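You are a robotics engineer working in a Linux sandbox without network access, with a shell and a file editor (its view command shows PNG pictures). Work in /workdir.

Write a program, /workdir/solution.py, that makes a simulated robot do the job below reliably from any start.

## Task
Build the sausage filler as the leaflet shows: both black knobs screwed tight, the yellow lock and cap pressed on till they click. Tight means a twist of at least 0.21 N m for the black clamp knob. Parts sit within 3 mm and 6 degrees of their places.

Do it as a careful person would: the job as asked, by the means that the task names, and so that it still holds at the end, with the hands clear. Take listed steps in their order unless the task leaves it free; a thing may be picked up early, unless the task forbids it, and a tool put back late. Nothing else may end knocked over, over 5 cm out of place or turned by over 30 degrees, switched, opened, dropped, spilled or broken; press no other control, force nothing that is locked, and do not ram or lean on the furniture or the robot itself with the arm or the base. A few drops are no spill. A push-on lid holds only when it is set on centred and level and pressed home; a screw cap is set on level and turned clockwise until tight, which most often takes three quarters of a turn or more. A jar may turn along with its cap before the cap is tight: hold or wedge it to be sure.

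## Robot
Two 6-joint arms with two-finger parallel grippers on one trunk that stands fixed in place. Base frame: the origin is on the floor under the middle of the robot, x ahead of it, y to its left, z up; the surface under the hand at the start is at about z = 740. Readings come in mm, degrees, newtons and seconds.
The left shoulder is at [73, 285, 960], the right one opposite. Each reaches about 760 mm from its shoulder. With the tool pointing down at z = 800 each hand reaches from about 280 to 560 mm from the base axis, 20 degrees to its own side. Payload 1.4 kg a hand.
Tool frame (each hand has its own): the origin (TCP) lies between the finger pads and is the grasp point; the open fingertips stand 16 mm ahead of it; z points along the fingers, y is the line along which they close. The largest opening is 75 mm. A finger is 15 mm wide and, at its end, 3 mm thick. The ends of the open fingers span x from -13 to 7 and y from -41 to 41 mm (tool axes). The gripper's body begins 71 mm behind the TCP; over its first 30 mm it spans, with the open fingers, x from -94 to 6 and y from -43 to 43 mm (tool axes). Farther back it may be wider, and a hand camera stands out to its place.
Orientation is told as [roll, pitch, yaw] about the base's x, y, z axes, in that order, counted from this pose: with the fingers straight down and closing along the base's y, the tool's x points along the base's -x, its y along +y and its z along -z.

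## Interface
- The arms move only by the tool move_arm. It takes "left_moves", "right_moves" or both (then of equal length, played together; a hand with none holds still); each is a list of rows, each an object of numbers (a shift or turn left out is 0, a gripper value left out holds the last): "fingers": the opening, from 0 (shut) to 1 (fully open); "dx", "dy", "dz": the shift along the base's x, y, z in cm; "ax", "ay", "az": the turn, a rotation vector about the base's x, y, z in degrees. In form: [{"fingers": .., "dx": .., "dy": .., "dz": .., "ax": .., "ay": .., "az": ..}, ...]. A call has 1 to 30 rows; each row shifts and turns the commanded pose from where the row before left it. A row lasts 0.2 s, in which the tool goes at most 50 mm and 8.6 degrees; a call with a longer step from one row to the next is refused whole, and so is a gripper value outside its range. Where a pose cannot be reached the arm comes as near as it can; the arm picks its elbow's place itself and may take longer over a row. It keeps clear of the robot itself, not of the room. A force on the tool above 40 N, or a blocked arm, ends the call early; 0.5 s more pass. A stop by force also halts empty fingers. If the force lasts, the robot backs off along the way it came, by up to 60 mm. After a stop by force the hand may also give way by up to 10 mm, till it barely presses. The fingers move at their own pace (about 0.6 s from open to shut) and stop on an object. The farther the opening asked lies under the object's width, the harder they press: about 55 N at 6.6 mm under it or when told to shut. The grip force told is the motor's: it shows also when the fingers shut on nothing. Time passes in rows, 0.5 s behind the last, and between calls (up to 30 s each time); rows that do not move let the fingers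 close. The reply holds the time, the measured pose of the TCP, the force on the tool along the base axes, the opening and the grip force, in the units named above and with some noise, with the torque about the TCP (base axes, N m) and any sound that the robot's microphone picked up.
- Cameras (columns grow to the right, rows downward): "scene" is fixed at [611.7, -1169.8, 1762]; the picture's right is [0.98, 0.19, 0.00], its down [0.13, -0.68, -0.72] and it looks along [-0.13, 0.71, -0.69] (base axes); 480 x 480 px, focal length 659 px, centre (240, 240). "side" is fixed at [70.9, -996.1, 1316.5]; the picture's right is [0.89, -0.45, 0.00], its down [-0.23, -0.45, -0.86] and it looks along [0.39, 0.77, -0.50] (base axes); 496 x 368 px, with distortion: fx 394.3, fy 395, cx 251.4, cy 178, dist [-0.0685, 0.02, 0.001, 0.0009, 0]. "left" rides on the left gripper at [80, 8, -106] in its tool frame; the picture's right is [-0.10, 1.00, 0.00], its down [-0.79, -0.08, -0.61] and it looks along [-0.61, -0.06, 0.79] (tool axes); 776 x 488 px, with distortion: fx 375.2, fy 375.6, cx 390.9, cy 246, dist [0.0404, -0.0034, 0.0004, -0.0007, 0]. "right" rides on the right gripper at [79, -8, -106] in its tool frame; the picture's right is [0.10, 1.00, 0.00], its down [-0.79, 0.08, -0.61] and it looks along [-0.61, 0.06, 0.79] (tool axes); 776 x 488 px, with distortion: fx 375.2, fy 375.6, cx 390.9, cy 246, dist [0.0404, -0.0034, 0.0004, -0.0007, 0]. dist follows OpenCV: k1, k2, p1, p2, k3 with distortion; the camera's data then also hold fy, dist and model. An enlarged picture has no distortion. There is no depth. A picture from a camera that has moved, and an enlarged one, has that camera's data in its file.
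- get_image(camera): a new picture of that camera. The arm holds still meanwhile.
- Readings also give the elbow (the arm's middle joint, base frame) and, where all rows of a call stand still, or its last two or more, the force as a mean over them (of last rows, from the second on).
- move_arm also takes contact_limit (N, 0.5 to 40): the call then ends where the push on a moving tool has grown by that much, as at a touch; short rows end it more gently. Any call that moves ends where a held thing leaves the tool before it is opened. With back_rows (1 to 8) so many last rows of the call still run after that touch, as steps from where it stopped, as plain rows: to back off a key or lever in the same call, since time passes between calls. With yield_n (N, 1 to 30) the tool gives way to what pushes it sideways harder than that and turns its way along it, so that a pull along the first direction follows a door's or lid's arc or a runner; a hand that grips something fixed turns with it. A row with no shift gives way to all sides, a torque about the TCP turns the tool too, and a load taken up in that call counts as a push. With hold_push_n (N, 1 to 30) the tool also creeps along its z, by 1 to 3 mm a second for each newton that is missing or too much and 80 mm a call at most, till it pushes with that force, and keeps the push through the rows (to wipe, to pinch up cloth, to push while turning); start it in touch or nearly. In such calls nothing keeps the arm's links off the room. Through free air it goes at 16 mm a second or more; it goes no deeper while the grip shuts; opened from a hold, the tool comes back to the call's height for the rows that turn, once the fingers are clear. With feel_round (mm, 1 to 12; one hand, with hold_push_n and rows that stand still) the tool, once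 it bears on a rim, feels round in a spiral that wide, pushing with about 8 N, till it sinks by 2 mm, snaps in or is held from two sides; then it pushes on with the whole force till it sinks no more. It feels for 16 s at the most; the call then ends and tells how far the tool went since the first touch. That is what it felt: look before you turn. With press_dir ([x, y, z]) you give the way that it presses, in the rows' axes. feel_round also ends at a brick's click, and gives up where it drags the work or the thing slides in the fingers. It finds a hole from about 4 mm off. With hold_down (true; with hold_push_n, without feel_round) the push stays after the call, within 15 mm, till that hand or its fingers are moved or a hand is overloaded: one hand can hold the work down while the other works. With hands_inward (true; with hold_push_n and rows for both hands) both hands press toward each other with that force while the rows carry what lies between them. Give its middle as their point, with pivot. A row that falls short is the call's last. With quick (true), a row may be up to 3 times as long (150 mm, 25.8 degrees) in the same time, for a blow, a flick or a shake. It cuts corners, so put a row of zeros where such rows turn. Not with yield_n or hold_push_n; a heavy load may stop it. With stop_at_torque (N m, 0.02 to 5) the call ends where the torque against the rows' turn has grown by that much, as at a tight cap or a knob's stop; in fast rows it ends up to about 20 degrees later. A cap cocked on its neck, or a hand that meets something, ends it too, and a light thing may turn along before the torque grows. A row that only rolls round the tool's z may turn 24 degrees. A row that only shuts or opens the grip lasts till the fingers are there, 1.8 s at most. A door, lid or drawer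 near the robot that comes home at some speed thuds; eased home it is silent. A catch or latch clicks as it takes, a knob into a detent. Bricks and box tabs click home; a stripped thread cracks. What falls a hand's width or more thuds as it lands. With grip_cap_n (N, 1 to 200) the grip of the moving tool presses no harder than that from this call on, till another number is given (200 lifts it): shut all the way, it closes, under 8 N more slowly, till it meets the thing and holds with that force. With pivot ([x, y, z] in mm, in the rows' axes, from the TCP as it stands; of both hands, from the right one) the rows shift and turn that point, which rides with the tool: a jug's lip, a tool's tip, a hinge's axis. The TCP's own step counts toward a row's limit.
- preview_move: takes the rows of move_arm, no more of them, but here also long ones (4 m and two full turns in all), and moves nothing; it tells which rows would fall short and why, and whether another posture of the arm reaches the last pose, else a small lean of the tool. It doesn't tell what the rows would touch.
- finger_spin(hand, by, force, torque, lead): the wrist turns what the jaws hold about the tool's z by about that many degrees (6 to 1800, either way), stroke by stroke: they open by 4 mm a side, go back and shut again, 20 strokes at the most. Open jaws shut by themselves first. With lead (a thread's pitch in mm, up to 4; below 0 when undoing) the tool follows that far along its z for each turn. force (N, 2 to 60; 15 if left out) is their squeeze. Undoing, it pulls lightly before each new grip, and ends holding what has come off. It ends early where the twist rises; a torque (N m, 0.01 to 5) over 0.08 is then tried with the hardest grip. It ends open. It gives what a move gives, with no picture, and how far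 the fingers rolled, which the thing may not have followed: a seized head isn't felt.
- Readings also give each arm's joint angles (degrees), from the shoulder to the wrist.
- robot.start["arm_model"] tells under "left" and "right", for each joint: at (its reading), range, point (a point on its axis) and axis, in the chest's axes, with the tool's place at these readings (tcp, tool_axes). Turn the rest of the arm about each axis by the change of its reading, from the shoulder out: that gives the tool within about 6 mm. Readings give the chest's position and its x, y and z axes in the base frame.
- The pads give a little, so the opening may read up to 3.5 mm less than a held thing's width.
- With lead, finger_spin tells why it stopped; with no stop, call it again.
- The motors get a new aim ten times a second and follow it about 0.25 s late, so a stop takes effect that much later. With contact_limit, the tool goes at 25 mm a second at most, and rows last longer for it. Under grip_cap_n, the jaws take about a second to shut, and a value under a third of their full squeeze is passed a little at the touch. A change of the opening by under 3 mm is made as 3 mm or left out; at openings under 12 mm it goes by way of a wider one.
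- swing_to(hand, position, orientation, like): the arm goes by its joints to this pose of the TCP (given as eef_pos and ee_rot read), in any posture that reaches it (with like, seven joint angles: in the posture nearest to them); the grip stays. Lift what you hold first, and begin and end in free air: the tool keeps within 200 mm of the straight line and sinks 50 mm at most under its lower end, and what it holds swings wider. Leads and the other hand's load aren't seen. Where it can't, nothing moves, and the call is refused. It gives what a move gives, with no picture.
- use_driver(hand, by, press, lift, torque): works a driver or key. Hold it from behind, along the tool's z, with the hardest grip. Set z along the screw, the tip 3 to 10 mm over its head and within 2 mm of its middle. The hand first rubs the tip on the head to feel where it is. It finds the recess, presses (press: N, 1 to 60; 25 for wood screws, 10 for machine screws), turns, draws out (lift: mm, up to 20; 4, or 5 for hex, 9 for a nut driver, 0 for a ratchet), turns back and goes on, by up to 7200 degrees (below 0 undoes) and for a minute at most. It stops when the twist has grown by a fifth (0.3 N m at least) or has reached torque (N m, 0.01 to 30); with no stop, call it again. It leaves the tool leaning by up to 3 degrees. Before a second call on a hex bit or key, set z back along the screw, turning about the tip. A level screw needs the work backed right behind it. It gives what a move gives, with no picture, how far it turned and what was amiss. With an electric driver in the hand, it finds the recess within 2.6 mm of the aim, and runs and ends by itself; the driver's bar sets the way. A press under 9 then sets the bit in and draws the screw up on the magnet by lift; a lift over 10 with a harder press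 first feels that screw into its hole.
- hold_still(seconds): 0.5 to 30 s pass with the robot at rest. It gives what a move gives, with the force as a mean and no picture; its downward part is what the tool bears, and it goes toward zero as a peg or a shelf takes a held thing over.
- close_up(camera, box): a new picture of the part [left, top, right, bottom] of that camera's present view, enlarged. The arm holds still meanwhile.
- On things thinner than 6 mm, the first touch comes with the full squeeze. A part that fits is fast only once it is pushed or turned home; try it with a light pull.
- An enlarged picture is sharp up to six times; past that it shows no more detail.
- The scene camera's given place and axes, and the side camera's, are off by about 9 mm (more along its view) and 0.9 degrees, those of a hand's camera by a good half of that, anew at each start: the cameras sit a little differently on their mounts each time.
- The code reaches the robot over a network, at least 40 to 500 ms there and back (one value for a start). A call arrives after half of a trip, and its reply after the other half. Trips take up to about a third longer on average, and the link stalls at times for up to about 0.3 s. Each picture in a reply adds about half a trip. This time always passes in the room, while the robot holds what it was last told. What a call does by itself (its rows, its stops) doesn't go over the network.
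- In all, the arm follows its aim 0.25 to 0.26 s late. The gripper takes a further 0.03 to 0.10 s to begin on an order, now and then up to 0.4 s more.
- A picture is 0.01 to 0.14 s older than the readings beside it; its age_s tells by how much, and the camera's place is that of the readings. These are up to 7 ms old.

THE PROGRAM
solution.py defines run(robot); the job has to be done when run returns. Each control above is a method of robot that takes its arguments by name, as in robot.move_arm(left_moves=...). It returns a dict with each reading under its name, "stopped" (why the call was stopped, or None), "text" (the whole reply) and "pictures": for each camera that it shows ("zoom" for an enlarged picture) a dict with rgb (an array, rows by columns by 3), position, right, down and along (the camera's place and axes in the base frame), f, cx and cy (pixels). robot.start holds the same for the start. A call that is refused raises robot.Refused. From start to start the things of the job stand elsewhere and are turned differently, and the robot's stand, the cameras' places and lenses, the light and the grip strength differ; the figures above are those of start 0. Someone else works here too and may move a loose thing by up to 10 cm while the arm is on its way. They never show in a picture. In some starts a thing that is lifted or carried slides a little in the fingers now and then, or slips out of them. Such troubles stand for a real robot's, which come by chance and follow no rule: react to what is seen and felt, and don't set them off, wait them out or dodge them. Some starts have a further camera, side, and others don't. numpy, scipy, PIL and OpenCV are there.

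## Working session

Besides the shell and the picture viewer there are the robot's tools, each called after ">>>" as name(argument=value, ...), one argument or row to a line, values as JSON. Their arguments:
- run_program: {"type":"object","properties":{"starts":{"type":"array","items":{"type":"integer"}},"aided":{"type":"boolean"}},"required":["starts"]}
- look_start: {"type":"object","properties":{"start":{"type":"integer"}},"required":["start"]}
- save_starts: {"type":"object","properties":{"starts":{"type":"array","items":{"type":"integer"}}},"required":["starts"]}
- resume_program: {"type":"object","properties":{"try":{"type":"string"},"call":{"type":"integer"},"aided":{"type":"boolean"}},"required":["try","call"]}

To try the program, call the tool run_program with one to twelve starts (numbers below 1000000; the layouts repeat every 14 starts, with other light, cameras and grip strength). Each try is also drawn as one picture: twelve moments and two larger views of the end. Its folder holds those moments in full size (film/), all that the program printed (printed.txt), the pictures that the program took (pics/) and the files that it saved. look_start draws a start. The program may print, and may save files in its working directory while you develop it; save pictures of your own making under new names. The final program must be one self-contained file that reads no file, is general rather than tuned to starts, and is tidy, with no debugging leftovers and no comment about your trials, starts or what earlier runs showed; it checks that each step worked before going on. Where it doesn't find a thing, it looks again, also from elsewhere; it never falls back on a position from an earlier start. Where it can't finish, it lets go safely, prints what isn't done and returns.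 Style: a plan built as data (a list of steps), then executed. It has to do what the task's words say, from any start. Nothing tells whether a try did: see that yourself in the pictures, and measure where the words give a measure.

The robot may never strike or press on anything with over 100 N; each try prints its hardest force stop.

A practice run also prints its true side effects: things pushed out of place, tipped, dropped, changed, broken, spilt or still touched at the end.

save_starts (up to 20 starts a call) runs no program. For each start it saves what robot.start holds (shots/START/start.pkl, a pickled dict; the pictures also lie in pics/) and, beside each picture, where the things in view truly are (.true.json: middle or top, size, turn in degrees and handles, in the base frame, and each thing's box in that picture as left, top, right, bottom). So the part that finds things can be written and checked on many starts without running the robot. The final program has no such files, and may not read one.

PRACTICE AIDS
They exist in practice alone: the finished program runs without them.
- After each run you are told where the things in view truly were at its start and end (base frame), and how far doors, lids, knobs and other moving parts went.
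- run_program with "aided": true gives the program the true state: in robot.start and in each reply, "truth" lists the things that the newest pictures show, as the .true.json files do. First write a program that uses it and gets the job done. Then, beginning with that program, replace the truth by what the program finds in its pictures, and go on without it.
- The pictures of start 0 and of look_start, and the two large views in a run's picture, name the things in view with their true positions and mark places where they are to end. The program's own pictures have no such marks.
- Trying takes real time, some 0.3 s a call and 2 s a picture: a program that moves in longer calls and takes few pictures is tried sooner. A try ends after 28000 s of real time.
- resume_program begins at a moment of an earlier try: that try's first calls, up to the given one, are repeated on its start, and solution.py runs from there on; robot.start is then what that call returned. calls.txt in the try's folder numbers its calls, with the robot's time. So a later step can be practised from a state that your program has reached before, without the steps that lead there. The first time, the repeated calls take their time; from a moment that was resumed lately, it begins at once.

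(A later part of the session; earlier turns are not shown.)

```bash
cd /workdir && sed -n 430,839p src/m_skills.py; cat src/n_plan.py
```

```text
        self.sight(arm, part, 5)
        self.grasp(arm, part, grip, HOVER)
        grip.cost -= 1
        return True

    def grasp(self, arm, part, grip, height):
        """Comes down on a part from just above it, shuts the fingers and lifts it by that height."""
        tool = part.at @ grip.approach
        self.settle(arm, shift(z=16) @ tool, np.zeros(3), 2.0, 2)
        self.glide(arm, tool, 6)
        self.settle(arm, tool, np.zeros(3), 2.2, 3)
        self.rig.fingers(arm, 0)
        if not grips_well(arm, grip):
            raise Setback(f"the fingers missed the {part.kind.name}")
        held = inverse(arm.tool) @ tool @ inverse(grip.tool)
        arm.hold(part, arm.tool @ nudged(held, between(held, inverse(grip.tool)) * (0, 1, 0, 1, 0, 1)))
        self.rise(arm, height)
        if not self.sight_held(arm, 6) or not grips_well(arm, grip):
            raise Setback(f"the {part.kind.name} is not in the fingers")

    def let_go(self, arm, grip, height):
        arm.held = None
        self.glide(arm, arm.tool, free=False)
        self.rig.fingers(arm, freed(grip))
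        self.rise(arm, height)

    def lay_down(self, move, hold):
        """Sets the held part down at the move's goal, with the tool at that pose on it."""
        arm, part, self.move = move.arm, move.arm.held, move
        self.travel(arm, arm.reach(shift(z=HOVER) @ move.goal @ hold))
        self.rise(arm, carry(move.goal, part.shape.skin)[:, 2].min() - 2 - part.skin[:, 2].min(), 6)
        self.let_go(arm, move.grip, HOVER)
        part.stance = move.goal
        part.lay(part.at)
        self.make_sure(arm, part)
        part.lay(part.at)

    def park(self, part, taken=False, step=None, depth=2):
        """Lays a part on a free spot outside the cells that are taken, other parts out of its way first."""
        scene, stage = self.scene, staged(step or last_fitting(part.kind), self.scene.site)
        for _ in range(4):
            others = [other for other in scene.loose if other is not part]
            move = plan_parking(self.arms, scene, part, taken | scene.bench(), scene.obstacles(), stage)
            if move and self.take(part, move):
                return self.lay_down(move, move.grip.tool)
            if not move:
                move = depth and plan_parking(self.arms, scene, part, taken | scene.bench(), scene.obstacles(*others), stage)
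                if not move:
                    break
                blockers, needed = in_the_way(move, HOVER, others)
                for blocker in blockers:
                    self.park(blocker, taken | needed, depth=depth - 1)
        raise Stuck(f"the {part.kind.name} cannot be moved")

    def uncover(self, kind):
        """Looks again for a part that has not been seen, then behind the larger loose parts."""
        covers = sorted(self.scene.loose, key=lambda part: -part.shape.reach)[:2]
        for cover in (None, *covers):
            if not self.scene.lying(kind):
                if cover in self.scene.loose:
                    self.park(cover, footprint(cover, 60))
                self.rest()
                self.look_round()
        if not self.scene.lying(kind):
            raise Setback(f"the {kind.name} is not to be seen")

    def fetch(self, step):
        """Takes a part for a step in such a way that it can be built in. Gives the move."""
        scene = self.scene

        def easiest(*ignored):
            moves = [(not part.toppled and plan_move(self.arms, part, stage.seat, stage.rise,
                                                     *[scene.obstacles(part, *ignored)] * 2), part)
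                     for part in scene.lying(step.kind)]
            return min(moves, key=lambda item: item[0].cost if item[0] else np.inf)

        self.uncover(step.kind)
        for _ in range(10):
            stage = staged(step, scene.base.at)
            move, part = easiest()
            if move and self.take(part, move):
                return move
            if not move:
                move, part = easiest(*scene.loose)
                others = [other for other in scene.loose if other is not part]
                blockers, needed = in_the_way(move, stage.rise, others) if move else ([], False)
                for blocker in blockers:
                    self.park(blocker, needed)
                if not blockers:
                    self.park(part, step=step)
        raise Setback(f"the {step.kind.name} cannot be taken")

    # ---- making room for the work

    def place_base(self, step):
        """Draws the base by its rods to where the hands can do all steps well, loose parts out of its way first."""
        scene, needs = self.scene, bench_needs()
        for pulls in (2, 2, 2, 1, 1):
            hitches = ((draw, plan_hitch(self.arms, draw, scene.obstacles(scene.base, *draw.in_the_way)))
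                       for draw in plan_draws(self.arms, scene, needs, pulls))
            draw = next((draw for draw, hitch in hitches if hitch), None)
            if draw is None:
                break
            scene.planned = draw.goal
            for part in draw.in_the_way:
                self.park(part, draw.swept)
            for part in crowded(self.arms, scene, scene.loose, draw.goal, 12):
                with contextlib.suppress(Stuck):
                    self.park(part, draw.swept)
            hitch = plan_hitch(self.arms, draw, scene.obstacles(scene.base))
            if hitch:
                self.pull(*hitch, draw)
        scene.planned = None

    def clear_bench(self, step):
        """Moves away the loose parts that the growing filler would shut in."""
        for part in crowded(self.arms, self.scene, self.scene.loose, self.scene.base.at, 4):
            with contextlib.suppress(Stuck):
                self.park(part)

    def pull(self, arm, tools, draw):
        """Holds a rod and leads it across the table, with more force where the hand stays behind."""
        self.spread(arm, 34)
        self.travel(arm, arm.reach(tools[0]))
        self.glide(arm, tools[1], 8)
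        self.rig.fingers(arm, 0)
        if abs(arm.opening - 2 * ROD_RADIUS + 1) > 3.5:
            raise Setback("the fingers missed the rod")
        way, force, reached = unit((tools[-2] - tools[1])[:3, 3]), 8.0, arm.tool
        for tool in (*tools[2:-1], *[tools[-2]] * 4):
            if (tools[-2] - arm.tool)[:3, 3] @ way < 4 or not self.glide(arm, tool, 7, free=False, force=force * way):
                break
            force, reached = np.clip(force + 0.25 * (tool - arm.tool)[:3, 3] @ way, 0, 20), arm.tool
        self.glide(arm, arm.tool, free=False)
        holds_rod = arm.opening > ROD_RADIUS
        self.rig.fingers(arm, 34)
        gaps = [((arm.tool if holds_rod else reached) - tool)[:2, 3] for tool in tools[1:-1]]
        self.scene.move_base(min(((norm(gap), shift(*gap) @ at) for gap, at in zip(gaps, draw.poses)), key=lambda item: item[0])[1])
        if holds_rod:
            self.glide(arm, arm.tool @ inverse(tools[-2]) @ tools[-1], 8)
        self.rise(arm, 120, 20)
        self.overlook(arm)

    # ---- fitting

    def tool_for(self, arm, seat, height):
        return self.scene.base.at @ shift(z=height) @ seat @ inverse(arm.grip)

    def offset(self, part, seat):
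        """Where a part is from its seat, in the base's axes."""
        return between(seat, inverse(self.scene.base.at) @ part.at)

    def hover(self, arm, seat, entry, tolerance, free):
        """Holds a part just over an opening, such that the shoulder alone would lower it in."""
        mouth, point = arm.reach(self.tool_for(arm, seat, entry - 0.5)), arm.grip[:3, 3]
        self.settle(arm, arm.tools(self.dipped(arm, mouth, point, -4)), point, tolerance, 5 if free else 2, free)

    def dip(self, arm, seat, height):
        """Brings the held part to that height by the shoulder alone; the other joints stay stuck where they are."""
        goal = self.dipped(arm, arm.joints, arm.grip[:3, 3], self.offset(arm.held, seat)[2] - height)
        self.rig.follow({arm: np.array([arm.joints, goal])}, 2, free=False)

    def sidle(self, arm, seat, entry, attempt):
        """Sets a corner of the nozzle's flange between the slot's lips, and slides it along the back wall till it drops in.

        Tells whether the hand has the room for that, from one side or the other.
        """
        axes, obstacles = self.scene.base.at[:3, :3], self.scene.obstacles(arm.held)
        first = np.sign((arm.shoulder - arm.held.middle) @ axes[:, 0]) * (-1) ** attempt
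        for side in (first, -first):
            tools = [self.tool_for(arm, shift(side * x, y) @ seat @ turn("z", side * roll), entry + z) for x, y, z, roll, _ in SIDLE]
            joints = arm.solve(np.array(tools))
            if headroom(joints).min() > 1 and clearance(arm, joints, arm.opening, obstacles).min() > -4:
                self.glide(arm, tools[0], 4)
                self.settle(arm, tools[0], arm.grip[:3, 3], 1.0)
                for tool, (*_, push) in zip(tools[1:], SIDLE[1:]):
                    self.glide(arm, tool, 2, free=False, force=axes @ np.multiply(push, (side, 1, 1)))
                return True
        return False

    def stir(self, arm, seat):
        """Leads the held part round in a small spiral while it bears lightly on a rim; the wheel is also turned to and fro."""
        ways = np.linspace(0.3, 1, 26)[:, None] * spins(9)[np.arange(26) % 9, :3, 0]
        ways[-1] = 0
        height, twist = self.offset(arm.held, seat)[2] - 1, 12 * (arm.held.kind is WHEEL)
        path = arm.reach(np.array([shift(*1.5 * way) @ self.tool_for(arm, seat @ turn("z", twist * way[0]), height) for way in ways]))
        self.rig.send({arm: arm.aims(path, 1.8 * ways - 2.5 * UP)}, 3)

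    def engage(self, arm, seat, entry, depth, host, free):
        """Sets the held part into an opening that begins at the entry's height; tries anew where it lands on the rim.

        Gives the seat, moved to where the host has the opening.
        """
        part, spot, aim = arm.held, seat[:3, 3] + entry * UP, seat
        inside, play = (depth + 2.8, 9 if part.kind in (BARREL, PISTON) else 4) if depth < entry else (depth + 1.5, 1.3)
        for attempt in range(14):
            self.hover(arm, aim, entry, 2.0, free)
            if attempt % 4 == 3:
                self.watch(arm, spot, entry)
            if not self.compare(arm, part, spot, host):
                self.watch(arm, spot, entry)
                if not self.compare(arm, part, spot, host, True):
                    raise Setback(f"the {part.kind.name} cannot be made out over the base")
            change = host.seat @ inverse(host.place) if host else np.eye(4)
            yaw = wrap(bearing(change[:, 0]) + 30 * (attempt // 3), 90)
            aim = nudged(seat, (*(carry(change, spot) - spot)[:2], 0, 0, 0, yaw * (part.kind is WHEEL)))
            if part.kind is not NOZZLE or not self.sidle(arm, aim, entry, attempt):
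                scatter = CHANCE.normal(0, min(0.12 * attempt, 0.7) * (depth < entry), 2)
                self.hover(arm, shift(*scatter) @ aim, entry, 0.6, free)
                self.dip(arm, aim, depth)
                if self.offset(part, aim)[2] > inside and depth < entry:
                    self.stir(arm, aim)
                if self.offset(part, aim)[2] > inside:
                    self.dip(arm, aim, depth)
            offset = self.offset(part, aim)
            if offset[2] < inside and norm(offset[:2]) < play:
                return aim
            self.dip(arm, aim, entry + 5)
        raise Setback(f"the {part.kind.name} does not go in")

    def lower(self, arm, seat, height):
        """Slides the engaged part down to that height, a short way at a time. Tells whether it got near."""
        push, offset = 0, self.offset(arm.held, seat)
        while offset[2] > height + 2 and push < 10:
            aside, before = self.scene.base.at[:3, :2] @ offset[:2], offset[2]
            self.glide(arm, shift(*aside / 2) @ self.tool_for(arm, seat, max(height, before - 14)), 5,
                       free=False, force=-push * UP)
            offset = self.offset(arm.held, seat)
            push += 3 * (offset[2] > before - 4)
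        return offset[2] < height + 6

    def insert(self, arm, step, seat):
        """Lowers the held part onto its seat through the openings that it has yet to pass. Tells whether it got there."""
        def before(entry):
            return self.offset(arm.held, seat)[2] > entry - 3.5

        if before(step.entries[0]):
            self.compare(arm, arm.held, seat[:3, 3] + step.entries[0] * UP)
            self.glide(arm, self.tool_for(arm, seat, step.entries[0] + 4), 4)
        for entry, after, host in zip(step.entries, (*step.entries[1:], None), (*step.hosts, None, None)):
            floor = after + 3 if after else step.stop + step.drop
            host = next((part for part in self.scene.built if part.kind is host), None)
            aim = self.engage(arm, seat, entry, max(entry - 6, floor), host, entry == step.entries[0]) if before(entry) else seat
            if not self.lower(arm, aim, floor):
                return False
        if step.kind is WHEEL:
            self.square_up(arm, seat, host)
        return True

    def square_up(self, arm, seat, piston):
        """Turns the wheel to and fro by its play on the spindle, so that both end square to the base."""
        for yaw in (6, -6, 0):
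            self.glide(arm, self.tool_for(arm, seat @ turn("z", yaw), 1), 8, free=False)
        piston.seat = piston.place

    def left_at_work(self, step):
        """Looks whether a part that is missed, or was last seen there, lies at the step's seat. Gives it and a move for it."""
        scene, stage = self.scene, staged(step, self.scene.base.at)
        near = [part for part in scene.lying(step.kind) if scene.base.gaps(part.skin).min() < 60
                and part.middle[2] > TABLE + 25 and part.skin[:, 2].min() > TABLE + 8]
        if not self.troubled or not near and not scene.lacks(step.kind):
            return None
        scene.parts = [part for part in scene.parts if part not in near]
        part = Part(step.kind, stage.seat)
        move = plan_move(self.arms, part, stage.seat, stage.rise, *[scene.obstacles()] * 2)
        if not move:
            return None
        arm, part.at = move.arm, move.goal
        move.grip.cost += 0.5
        self.spread(arm, freed(move.grip))
        self.travel(arm, arm.reach(shift(z=headway(part, move.grip)) @ move.goal @ move.grip.tool))
        self.watch(arm, step.seat[:3, 3] + step.entries[0] * UP, stage.rise)
        if not self.inspect(arm, part, [*(other.at for other in near), move.goal, shift(z=-step.release) @ move.goal]):
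            return None
        if part.kind is RING:
            view = self.rig.look(arm)
            if judge(view, hue_mask(view, RING.hue), RING, part.at, [*arm.hand(), *scene.bodies()], 2.5)[0] < 0.4:
                return None
        part.stance = part.at
        scene.parts.append(part)
        return (part, move) if norm((part.at - move.goal)[:2, 3]) < 30 else None

    def bring(self, step):
        """Fetches a part and holds it over its seat. Gives it and its move."""
        move = self.fetch(step)
        arm, self.rig.clicked = move.arm, False
        self.travel(arm, arm.reach(shift(z=step.entries[0] + 14 - step.release) @ move.goal @ inverse(arm.grip)))
        self.sight_held(arm, 8)
        self.watch(arm, step.seat[:3, 3] + step.entries[0] * UP, step.entries[0] + 14)
        return arm.held, move

    def fit_part(self, step):
        """Sets a part on its seat, and mends that as long as it does not sit well."""
        part, move = self.left_at_work(step) or self.bring(step)
        arm, top = move.arm, step.entries[0] + 14
        seat = nearest_turn(step.kind, step.seat, inverse(self.scene.base.at) @ move.goal)
        for _ in range(4):
            if arm.held and not self.insert(arm, step, seat):
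                self.rise(arm, top - self.offset(part, seat)[2], 6)
                continue
            if arm.held:
                self.let_go(arm, move.grip, headway(part, move.grip))
            if not self.inspect(arm, part, [part.at, self.scene.base.at @ seat]):
                raise Setback(f"the {part.kind.name} is not to be seen on its seat")
            if part.kind is PISTON:
                self.sight_square(arm, part, 0.003)
            offset = self.offset(part, seat)
            if sits_well(offset, step):
                part.place, part.seat = seat, nudged(seat, offset * (0, 0, step.stop > 0, 0, 0, part.kind is PISTON))
                return
            if step.kind is RING:
                arm = self.nudge(part, seat)
            else:
                wedged = norm(offset[:2]) < 8 and offset[2] < step.entries[0] - 10
                axis = (part.at @ inverse(self.scene.base.at @ seat))[:3, 2]
                self.glide(arm, shift(*headway(part, move.grip) * axis) @ part.at @ move.grip.tool, 6)
                self.grasp(arm, part, replace(move.grip, skew=None), 6 if wedged else top - offset[2])
        raise Setback(f"the {part.kind.name} does not sit well")

    def nudge(self, ring, seat):
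        """Pushes a ring that hangs on the cup's ledge from within towards its low side. Gives the arm that did it."""
        way, floor = unit(ring.at[:3, 2] * (1, 1, 0)), carry(self.scene.base.at, seat[:3, 3])
        arm, tool = plan_press(self.arms, floor + 2 * UP + 6 * way, self.scene.obstacles(ring), 36)
        tool = shift(*-2 * UP - 6 * way) @ self.come_over(arm, tool, 36, 30)
        self.glide(arm, tool, 4, free=False, force=-1.5 * UP)
        self.glide(arm, shift(*(15 - 6 * abs(way @ tool[:3, 1])) * way) @ tool, 2, free=False, force=2 * way - 1.5 * UP)
        self.glide(arm, tool, 3, free=False)
        self.rise(arm, 45)
        self.watch(arm, seat[:3, 3], 0)
        return arm

    def inspect(self, arm, part, guesses):
        """Finds a part that was let go at the work, at one of these poses. Tells whether it was made out."""
        for again, k in itertools.product((False, True), range(len(guesses))):
            part.at = guesses[-1 - k]
            spot = carry(inverse(self.scene.base.at) @ part.at, part.shape.middle)
            if again and not k:
                self.watch(arm, spot, 0)
            if self.compare(arm, part, spot + part.shape.middle[2] * (part.kind is not NOZZLE) * UP, None, again):
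                return True
        return False

    # ---- pressing and screwing

    def come_over(self, arm, tool, gap, height):
        """Brings the empty hand to that height over a pose at the work. Gives that pose as the hand then sees it."""
        on_base = inverse(self.scene.base.at) @ tool
        self.spread(arm, gap)
        self.travel(arm, arm.reach(shift(z=height) @ tool))
        self.sight_work(arm)
        return self.scene.base.at @ on_base

    def press(self, step):
        """Presses a part home with the shut fingertips, harder and harder till it clicks."""
        part = self.scene.part_on(step.seat)
        arm, tool = plan_press(self.arms, carry(part.at, (0, 0, part.shape.high[2])), self.scene.obstacles(part))
        tool = self.come_over(arm, tool, 0, 15)
        self.settle(arm, shift(z=5) @ tool, np.array([0, 0, 16.0]), 1.0)
        self.glide(arm, shift(z=-1) @ tool, 2, free=False)
        home = shift(z=-self.offset(part, part.place)[2]) @ tool
        for force in (8, 15, 22, 29, 36, 44):
            if self.rig.clicked or not self.glide(arm, home, 2, rest=4, free=False, force=-force * UP):
                break
        self.glide(arm, arm.tool, rest=5, free=False)
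        self.rise(arm, 25)
        if not self.rig.clicked:
            raise Setback(f"the {part.kind.name} has not clicked")
        part.seat = part.place

    def tighten(self, step):
        """Screws a knob down stroke by stroke till the twist shows that it is tight."""
        scene, rig, knob = self.scene, self.rig, self.scene.part_on(step.seat)
        arm, tools = plan_strokes(self.arms, scene.base.at @ knob.place, scene.obstacles(knob))
        middle = len(tools) // 2
        tools = self.come_over(arm, tools[middle], 46, 26) @ inverse(tools[middle]) @ tools
        self.glide(arm, tools[middle], 6)

        def swing_to(last):
            first = np.argmin([norm(between(arm.tool, tool)) for tool in tools])
            passed = np.linspace(first, last, abs(last - first) + 1).astype(int)
            rig.follow({arm: np.vstack([arm.joints, arm.reach(tools[passed])])}, 48)

        for _ in range(13 * 72 // (len(tools) - 3)):
            swing_to(0)
            self.settle(arm, tools[0], np.array([0, 0, 10.0]), 1.5, 3)
            rig.fingers(arm, 0)
            if abs(arm.opening - 28.5) > 4:
                raise Setback("the fingers missed the knob")
            rig.follow({arm: arm.reach(tools[:3])}, 30, 1, free=False, force=-1.5 * UP)
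            loose = arm.torque[2] < 0.3 and rig.follow({arm: arm.reach(tools[2:-3])}, 44, 1, free=False, force=-1.5 * UP,
                                                       stop_at_torque=0.22)
            tight = (not loose or arm.torque[2] > 0.3) and self.wring(arm, scene.base.at @ knob.place)
            self.glide(arm, arm.tool, free=False)
            rig.fingers(arm, 44)
            if tight:
                swing_to(middle)
                self.rise(arm, 26)
                knob.seat = knob.place
                return
        raise Setback("the knob does not get tight")

    def wring(self, arm, axis):
        """Turns on a little about an upright axis. Tells whether the twist rose to that of a tight knob."""
        start, twists = inverse(axis) @ arm.tool, []
        for angle in np.arange(2, 15, 2):
            self.rig.send({arm: arm.aims(arm.reach([axis @ turn("z", -angle) @ start]))}, 3)
            twists.append(arm.torque[2])
            if min(twists[-2:]) > 0.42:
                break
        return np.sort(twists)[-2:].mean() > 0.33


# ---------------------------------------------------------------- the plan

@dataclass(eq=False)
class Step:
    """A step of the leaflet: a part and its seat on the base.

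    Heights over the seat: where the part has to find its way into an opening (which a host may have), where it
    stops till it is pressed or screwed home, and how far it drops when the fingers cannot follow it down.
    """
    action: str
    kind: Kind = None
    seat: np.ndarray = None
    entries: tuple = ()
    hosts: tuple = ()
    stop: float = 0.0
    drop: float = 0.0

    def __str__(self):
        return self.action.replace("_", " ") + (f" ({self.kind.name})" if self.kind else "")

    @property
    def release(self):
        return max(self.stop + self.drop, 2.5)


PLAN = [
    Step("survey"),
    Step("place_base"),
    Step("clear_bench"),
    Step("fit_part", NOZZLE, NOZZLE_SEAT, (44,)),
    Step("fit_part", LOCK, LOCK_SEAT, (7,), stop=2.0),
    Step("press", LOCK, LOCK_SEAT),
    Step("fit_part", RING, shift(z=CUP_FLOOR), (15.5,), drop=15.5),
    Step("fit_part", BARREL, shift(z=CUP_FLOOR + 4), (8,)),
    Step("fit_part", PISTON, shift(z=CUP_FLOOR + 4), (110,), (BARREL,)),
    Step("fit_part", BRIDGE, shift(z=169.2), (69, 43, 34), (PISTON, PISTON)),
    Step("fit_part", WASHER, shift(ROD_X, 0, 179), (24,)),
    Step("fit_part", WASHER, shift(-ROD_X, 0, 179), (24,)),
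    Step("fit_part", KNOB, KNOB_SEATS[0], (20,), stop=8.0),
    Step("tighten", KNOB, KNOB_SEATS[0]),
    Step("fit_part", KNOB, KNOB_SEATS[1], (20,), stop=8.0),
    Step("tighten", KNOB, KNOB_SEATS[1]),
    Step("fit_part", WHEEL, shift(z=212), (26, 14), (PISTON, PISTON)),
    Step("fit_part", CAP, CAP_SEAT, (12,), (PISTON,), 3.0),
    Step("press", CAP, CAP_SEAT),
    Step("rest"),
]


def run(robot):
    builder = Builder(robot)
    for k, step in enumerate(PLAN):
        if not builder.do(step):
            builder.give_up()
            print("Not done:", ", ".join(map(str, PLAN[k:])))
            return
    print("The sausage filler is built.")
```

```bash
cd /workdir && cat /tmp/q7.py; echo ------; cat /tmp/q9.py; echo ------; cat /tmp/q10.py; echo -----; cat dev/plain.py; echo -----; cat dev/x7.py; echo ----; cat dev/x6.py; cat build.sh
```

```text
exec(open('/workdir/dev/plain.py').read())
def one(f):
    s,c=map(int,f[:-4].split('_')[1:]); arms,S,C=undump(f); sw=dict(sweeps_of('/workdir/runs/051_start%d'%s)); shots=shots_from(arms,sw[c]); views=[view_of(x) for x in shots]
    T=[t['centre'][:2] for t in LAYOUTS[s%14] if 'nylon' in t['name']]; out=[]; seen=[]
    others=[b for b in S.bodies() if getattr(b,'kind',0) is not WASHER]; _c=coloured
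    for m,at in C:
        if any(norm(at-o)<1 for o in seen): continue
        seen.append(at); p=Part(WASHER,at); true=min(norm(p.middle[:2]-t) for t in T)<9; H=[]
        globals()['coloured']=lambda *a:(H.append(_c(*a)),H[-1])[1]
        new=merits(shots,[p],others,0.)[0]; globals()['coloured']=_c
        out.append('%s%.2f>%.2f'%('*'*int(true),m,new)+(str(np.round(H,1)).replace('0.','.') if true else ''))
    return '%d/%d '%(s,c)+'  '.join(out)
for r in pmap(one,sorted(glob.glob('/tmp/sw_*.pkl'))): print(r)
------
exec(open('/workdir/dev/plain.py').read())
_fp=find_parts; OUT=[]
def fp(shots,stances,marks,others,depth):
    r=_fp(shots,stances,marks,others,depth)
    w=[(m,p) for m,p in r if m>0.3]
    if w: OUT.append('d%d '%depth+' '.join('%s@%.0f(%.0f,%.0f)%.2f'%(p.kind.name[-4:],lean(p.at),*p.middle[:2],m) for m,p in w[:4]))
    return r
def one(job):
    name,lo=job; arms,base=rebuild(name); sw=sweeps_of('/workdir/runs/'+name); S=Scene(base); S.take_in(shots_from(arms,sw[0][1])); res=[name+str([c for c,_ in sw])+str([k.name for k in KINDS if S.lacks(k)])]
    for step in PLAN[3:11]:
        if step.action=='fit_part' and S.lying(step.kind): p=S.lying(step.kind)[0]; p.place=p.seat=step.seat
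    globals()['find_parts']=fp
    for c,stems in [x for x in sw if x[0]>lo][:6]:
        OUT.clear(); shots=shots_from(arms,stems)
        try: S.move_base(spot_base(shots,S.work()))
        except Setback: res.append('%d no base'%c); continue
        S.take_in(shots); res.append('%d %s => %s'%(c,' | '.join(OUT),' '.join('%s@%.0f(%.0f,%.0f)'%(p.kind.name[-4:],lean(p.at),*p.middle[:2]) for p in S.loose if p.kind in (WASHER,WHEEL))))
    return '\n'.join(res)
for r in pmap(one,[('051_start89',600),('049_start75',560)]): print(r)
------
exec(open('/workdir/dev/plain.py').read())
name='049_start75'; arms,base=rebuild(name); sw=dict(sweeps_of('/workdir/runs/'+name)); print([a.offsets for a in arms],base[:3,3]); ims=[]
for c in (724,761,795,829):
    for k,shot in enumerate(shots_from(arms,sw[c])):
        v=view_of(shot); P=np.array([657,-293,751.])
        if not v.sees(P[None])[0]: continue
        mask=hue_mask(v,'white'); f=scan(v,WASHER.shape,mask.astype(np.uint8),on_side(WASHER),(657,-293),15,1.5)
        px=v.project(P)[0].astype(int); line='%d/%d d%.0f px%s '%(c,k,norm(P-v.eye),px)
        if f:
            b=Body(WASHER.shape,f[0][1],(5,5,.7,1,1,6)); s=fit([v],[b],[],(5,2.5,1.2))[0]
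            line+='scan %.2f sup %.2f/%d col %.2f at %s yaw %.0f'%(f[0][0],*s,coloured(v,mask,WASHER,b.at,[]),b.middle,bearing(b.at[:,2]))
        print(line); im=np.pad(np.clip(np.exp(v.tone)-25,0,255).astype(np.uint8),((30,30),(30,30),(0,0)))[px[1]:px[1]+60,px[0]:px[0]+60]; ims.append(cv2.resize(im,(240,240),interpolation=cv2.INTER_CUBIC)[::-1,::-1])
sheet(ims,5)
-----
# rebuilds calibration and sweeps of a plain-build run from its pictures
exec(open('/workdir/dev/cases.py').read())
def calls_of(run): return [(int(l.split()[0]), l.split()[-1]) for l in open(run + '/calls.txt') if l[0].isdigit()]
def sweeps_of(run):
    C = calls_of(run); s = ''.join({'move_arm': 'm', 'get_image': 'g', 'close_up': 'c'}.get(k, 's') for _, k in C); st = stems_of(run)
    out = []
    for m in re.finditer('(m+gg){7,}', s):
        g = [C[k][0] for k in range(*m.span()) if s[k] == 'g'][-14:]
        out.append((g[0], [st[c] for c in g]))
    return out
def shots_from(arms, stems):
    shots = []
    for k, f in enumerate(stems):
        p = loadpic(f); arm = arms[k % 2]; arm.held = None; arm.locate(camera_pose(p) @ inverse(arm.told_mount), True); shots.append((arm, arm.sensed, p))
    return shots
def rebuild(name):
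    run = '/workdir/runs/' + name; cache = '/tmp/plain_%s.pkl' % name
    if os.path.exists(cache): return undump(cache)
    start = pickle.load(open('/workdir/shots/%s/start.pkl' % name.split('start')[1], 'rb')); arms = [Arm(n, start) for n in ('left', 'right')]
    st = stems_of(run); calls = sorted(st); first, stems = sweeps_of(run)[0]
    early = [st[c] for c in calls if c < first]
    for k, arm in enumerate(arms): fit_mount(arm, [loadpic(f) for f in early[k::2]]); arm.opening = 0.0
    shots = shots_from(arms, stems); spot = spot_base(shots)[:2, 3]; sightings = []; good = {a: 0 for a in arms}
    for c in [c for c in calls if c > first][14:]:
        p = loadpic(st[c]); best = None
        arm = arms[good[arms[0]] >= 4 or (good[arms[1]] > 0)]
        for a in (arm, arms[1]):
            q = solve(a.side, camera_pose(p) @ inverse(a.told_mount))
            if np.isfinite(q).all() and np.abs(between(chain(a.side, q)[0] @ a.told_mount, camera_pose(p))).max() < .5 and headroom(q) > 5: arm = a; break
        arm.locate(camera_pose(p) @ inverse(arm.told_mount), True); support, camera = sight_base(arm.view(p), spot)
        if support > 0.74: sightings.append((arm, arm.sensed, camera)); good[arm] += 1
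        if good[arms[1]] >= 4 or len(sightings) >= 8 or c > first + 60: break
    base = calibrate(arms, sightings); dump((arms, base), cache); return arms, base
-----
ATTEMPTS = 3
def topple(b, part, angle):
    S = b.scene
    for _ in range(5):
        obst = S.obstacles()
        places = parking_places(S, part, S.bench(), part.kind.tipped(angle))
        move = next(filter(None, (plan_move(b.arms, part, laid.at, HOVER, obst, S.obstacles(part), True) for laid in easiest_places(b.arms, part, obst, places))), None)
        if move and b.take(part, move):
            b.lay_down(move, move.grip.tool); return
        if not move:
            if part.toppled: raise Setback('no toppling')
            b.park(part)
def tilts(): return [(t['name'][-6:], t.get('tilt'), t['centre']) for t in SPY[0].truth or [] if t['name'] in ('nylon washer', 'black clamp knob', 'yellow spindle cap')]
def guarded(b, f, *a):
    try: f(*a); return True
    except b.troubles as e:
        print('Setback: %s' % e); b.back_out(); b.look_round()
def experiment(b, first):
    if first == 0: steps(b, 0, 1)
    S = b.scene
    if first <= 1:
        near = lambda kind: min((p for p in S.lying(kind) if not p.toppled), key=lambda p: min(norm(p.middle - a.shoulder) for a in b.arms))
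        k = near(KNOB)
        if guarded(b, topple, b, k, 84): guarded(b, topple, b, k, 158)
        guarded(b, topple, b, near(CAP), 84)
        guarded(b, topple, b, near(WASHER), 90)
        guarded(b, topple, b, near(KNOB), 84)
        b.rest(); checkpoint(b, 2)
    S.parts = [p for p in S.parts if p.kind not in (KNOB, CAP, WASHER)]
    b.look_round()
    _print('found', [(p.kind.name[-4:], round(lean(p.at))) for p in S.parts if p.kind in (KNOB, CAP, WASHER)]); log('#### truth', tilts())
    for kind in (KNOB, CAP, WASHER):
        for i in range(kind.count):
            n = 0
            for _ in range(8):
                L = sorted((p for p in S.lying(kind) if not getattr(p, 'done', False)), key=lambda p: not p.toppled)
                if not L: break
                p = L[0]; n += 1
                if guarded(b, b.park, p) and not p.toppled: p.done = True; break
            t = true_of(NAMES[kind.name], p.middle)
            _print(kind.name, 'parks', n, 'lean %.0f true %s' % (lean(p.at), t and t.get('tilt')))
    b.rest()
----
ATTEMPTS = 3
def experiment(b, first):
    steps(b, first)
#!/bin/bash
# build.sh            -> final program;  build.sh dev/xN.py [try call] -> harness with that experiment
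cd /workdir
if [ -z "$1" ]; then cat src/*.py > solution.py; else
  cat src/*.py dev/harness.py $1 > solution.py
  if [ -n "$2" ]; then echo "RESUME = ('$2', $3)" >> solution.py; else echo "RESUME = None" >> solution.py; fi
fi
python3 -m py_compile solution.py && wc -l solution.py
```

```bash
cd /workdir && export OMP_NUM_THREADS=1 OPENBLAS_NUM_THREADS=1 && cat dev/cases.py | head -60; grep -n "Setback\|Not done" runs/051_start89/printed.txt | head -30; grep -n "Setback\|Not done" runs/049_start75/printed.txt | head -30; grep -n "^WASHER\|^KNOB\|^CAP" -A4 src/c_parts.py | head -40; grep -n "def hue_mask" -A22 src/d_vision.py
```

```text
# cases.py name [glob of runs] [-v] [kind] : re-runs recorded perception cases with the current src
exec(open('/workdir/dev/off.py').read()); exec(open('/workdir/dev/pick.py').read())
np.set_printoptions(precision=1, suppress=True, linewidth=200)
_stems = {}
def stems_of(run):
    if run not in _stems:
        calls = [int(l.split()[0]) for l in open(run + '/calls.txt') if l.split()[-1] in ('get_image', 'close_up')]
        files = sorted((f[:-4] for f in glob.glob(run + '/pics/*.png') if '/000_' not in f), key=lambda f: int(f.split('/')[-1].split('_')[0]))
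        _stems[run] = dict(zip(calls[-len(files):], files))
    return _stems[run]
class FakeRig(Rig):
    def __init__(s, arms, stems): s.arms, s.pics, s.used = arms, [loadpic(f) for f in stems], set()
    def picture(s, arm, points=None):
        eye = (chain(arm.side, arm.reading)[0] @ arm.told_mount)[:3, 3]
        own = [k for k, p in enumerate(s.pics) if norm(np.array(p['position']) - eye) < 8]
        k = next((k for k in own if k not in s.used), own[-1]); s.used.add(k)
        arm.locate(camera_pose(s.pics[k]) @ inverse(arm.told_mount)); return s.pics[k]
LAST = {}
_fit = fit
def fit(views, bodies, others=(), reaches=(3, 1.5, 0.7)):
    r = _fit(views, bodies, others, reaches); LAST['fit'] = (views, bodies, others, r); LAST['n'] = LAST.get('n', 0) + 1; return r
_refit = refit
def refit(views, body, others, *a, **k):
    r = _refit(views, body, others, *a, **k); LAST['fit'] = (views, [body], others, [r]); LAST.setdefault('refits', []).append(r); return r
def load_case(f):
    run, n = f.split('/cases/')[0], int(f.split('/')[-1][:4])
    arms, S, watcher, args = undump(f); T = pickle.load(open(f[:-4] + '.true', 'rb'))
    b = Builder.__new__(Builder); b.arms, b.scene, b.watcher = arms, S, watcher
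    for p in S.parts: p.shape = p.kind.shape
    b.rig = FakeRig(arms, [s for c, s in stems_of(run).items() if n < c <= T['last']])
    LAST.clear(); return b, args, T
def case_files(name, runs='04*'): return sorted(f for f in glob.glob('/workdir/runs/%s/cases/*_%s.pkl' % (runs, name)) if os.path.exists(f[:-4] + '.true') and f.split('/')[-1][5:-4] == name)
def tag(f): return f.split('/')[-3].replace('_start', '/') + ':' + f.split('/')[-1][:4]
def show(out='/tmp/m.png', scale=.85):
    views, bodies, others, r = LAST['fit']; sheet([cv2.resize(overlay(v, bodies, others, gain=1.2), (776, 488)) for v in views], 2, out, scale)
def pmap(f, items):
    import multiprocessing as mp
    with mp.get_context('fork').Pool(2) as p: return p.map(f, items, 1)
def one_compare(f):
    b, args, T = load_case(f); part = args[1]; t0 = time.process_time(); _b = borne_out; S = []; globals()['borne_out'] = lambda *s: (S.append(s), _b(*s))[1]; ok = b.compare(*args); globals()['borne_out'] = _b; r = (S[part is args[0].held:] + LAST['fit'][3])[:2]
    e = carry(inverse(b.scene.base.at), part.middle) - carry(inverse(T['base']), T['abs']) if T['abs'] is not None and T['base'] is not None else np.full(3, np.nan)
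    if part.kind is KNOB: e = e - (0, 0, 2)
    return dict(f=f, kind=part.kind.name, held=part is args[0].held, ok=ok, e=e, sup=r, base=between(T['base'], b.scene.base.at)[[0, 1, 2, 5]] if T['base'] is not None else None, cpu=time.process_time() - t0, tilt=(round(lean(part.at), 1), T['tilt']))
def one_sight(f):
    b, args, T = load_case(f); arm, part = args[:2]; e0 = part.middle - T['abs'] if T['abs'] is not None else np.zeros(3)
    t0 = time.process_time(); ok = b.sight(arm, part, args[-1])
    return dict(f=f, kind=part.kind.name, reach=args[-1], ok=ok, e0=e0, e=part.middle - T['abs'] if T['abs'] is not None else np.zeros(3), sup=LAST['refits'], tilt=180 - lean(arm.tool), yaw=(round(bearing(part.at[:, 0])), T['yaw']), cpu=time.process_time() - t0)
def one_held(f):
    b, args, T = load_case(f); arm = args[0]; part = arm.held; e0 = part.middle - T['abs'] if T['abs'] is not None else np.zeros(3); g0 = arm.grip
    ok = b.sight_held(*args[:2])
    return dict(f=f, kind=part.kind.name, ok=ok, e0=e0, e=part.middle - T['abs'] if T['abs'] is not None else np.zeros(3), sup=LAST['refits'], move=between(g0, arm.grip))
def sups(r): return ' '.join('%.2f/%d' % x for x in r)
1:Setback: the fingers missed the rod.
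2:Setback: the washer is not where it was.
3:Setback: the washer is not where it was.
4:Setback: the washer cannot be moved.
9:Setback: the washer is not where it was.
10:Setback: the washer is not to be seen on its seat.
11:Setback: the fingers missed the washer.
12:Setback: the fingers missed the washer.
13:Setback: the fingers missed the washer.
14:Setback: the washer cannot be moved.
15:Not done: fit part (washer), fit part (black knob), tighten (black knob), fit part (black knob), tighten (black knob), fit part (hand wheel), fit part (yellow cap), press (yellow cap), rest
1:Setback: the blue ring does not sit well.
2:Setback: the washer has slipped from the fingers.
3:Setback: the washer is not where it was.
4:Setback: the washer is not where it was.
5:Setback: the washer is not where it was.
6:Setback: the washer is not where it was.
7:Setback: the washer is not where it was.
8:Setback: the washer is not where it was.
9:Not done: fit part (washer), fit part (black knob), tighten (black knob), fit part (black knob), tighten (black knob), fit part (hand wheel), fit part (yellow cap), press (yellow cap), rest
9:KNOB_SEATS, CAP_SEAT = (shift(ROD_X, 0, 183), shift(-ROD_X, 0, 183)), shift(z=226)
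10-NOZZLE_LYING, PISTON_FALLEN = shift(0, 42, 18.1) @ turn("x", 96.6), turn("y", 103.1)
11-
12-
13-def mirrored(side, low, high):
--
287:WASHER = Kind("washer", washer_shape(), "white", FLAT, spins(1), ROUND, disc_grips(2.2, 2.2, 24, 38, 4.5), 0.0, 2,
288-              falls=(90, 68, 45, 21))
289:KNOB = Kind("black knob", knob_shape(), "black", FLAT, spins(1), ROUND, disc_grips(10.5, 7.5, 30, 46, 16), 0.2, 2,
290-            falls=(90, 180), ends=knob_ends())
291-WHEEL = Kind("hand wheel", wheel_shape(), "black", FLAT, spins(24)[:6], spins(4),
292-             pinches([(0, 0, 11.3)], (0,), 3.6, 21.6, 36)
293-             + [Grip(turn("z", 45) @ grip.tool, 9, 24, grip.cost + 1.5)
--
295:CAP = Kind("yellow cap", cap_shape(), "yellow", FLAT, spins(1), ROUND, disc_grips(9, 6.5, 18, 34, 16), 0.0,
296-           falls=(90, 180), ends=cap_ends())
297-KINDS = (BRIDGE, RING, WHEEL, BARREL, PISTON, LOCK, KNOB, CAP, NOZZLE, WASHER)
190:def hue_mask(view, hue):
191-    """Which pixels have that colour, with the table's grey taken as neutral."""
192-    red, green, blue = cv2.split(np.log((np.exp(view.tone) - 17) / (np.exp(view.grey) - 17)))
193-    warm, mellow = red - green, green - blue
194-    tint = np.maximum(np.abs(warm), np.abs(mellow))
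195-    tests = {"red": lambda: (warm > 0.75) & (warm > 3 * mellow),
196-             "blue": lambda: warm + mellow < -0.4,
197-             "yellow": lambda: mellow - 1.2 * warm > 0.32,
198-             "wood": lambda: (mellow > 0.18) & (warm > 0.25 * mellow) & (warm < 0.9 * mellow),
199-             "black": lambda: (tint < 0.25) & (green < -0.65),
200-             "white": lambda: (tint < 0.2) & (green > -0.6),
201-             "grey": lambda: (tint < 0.15) & (green > -0.9)}
202-    return view.clear & tests[hue]()
203-
204-
205-def from_above(view, image, level, corner, size, step):
206-    """A picture laid flat on a level: columns run along x, rows along y."""
207-    ground = np.array([[step, 0, corner[0]], [0, step, corner[1]], [0, 0, level], [0, 0, 1]], float)
208-    return cv2.warpPerspective(image, view.lens @ inverse(view.camera.at)[:3] @ ground, tuple(size),
209-                               flags=cv2.INTER_LINEAR | cv2.WARP_INVERSE_MAP)
210-
211-
212-def scan(view, shape, mask, stances, spot, reach, step):
```

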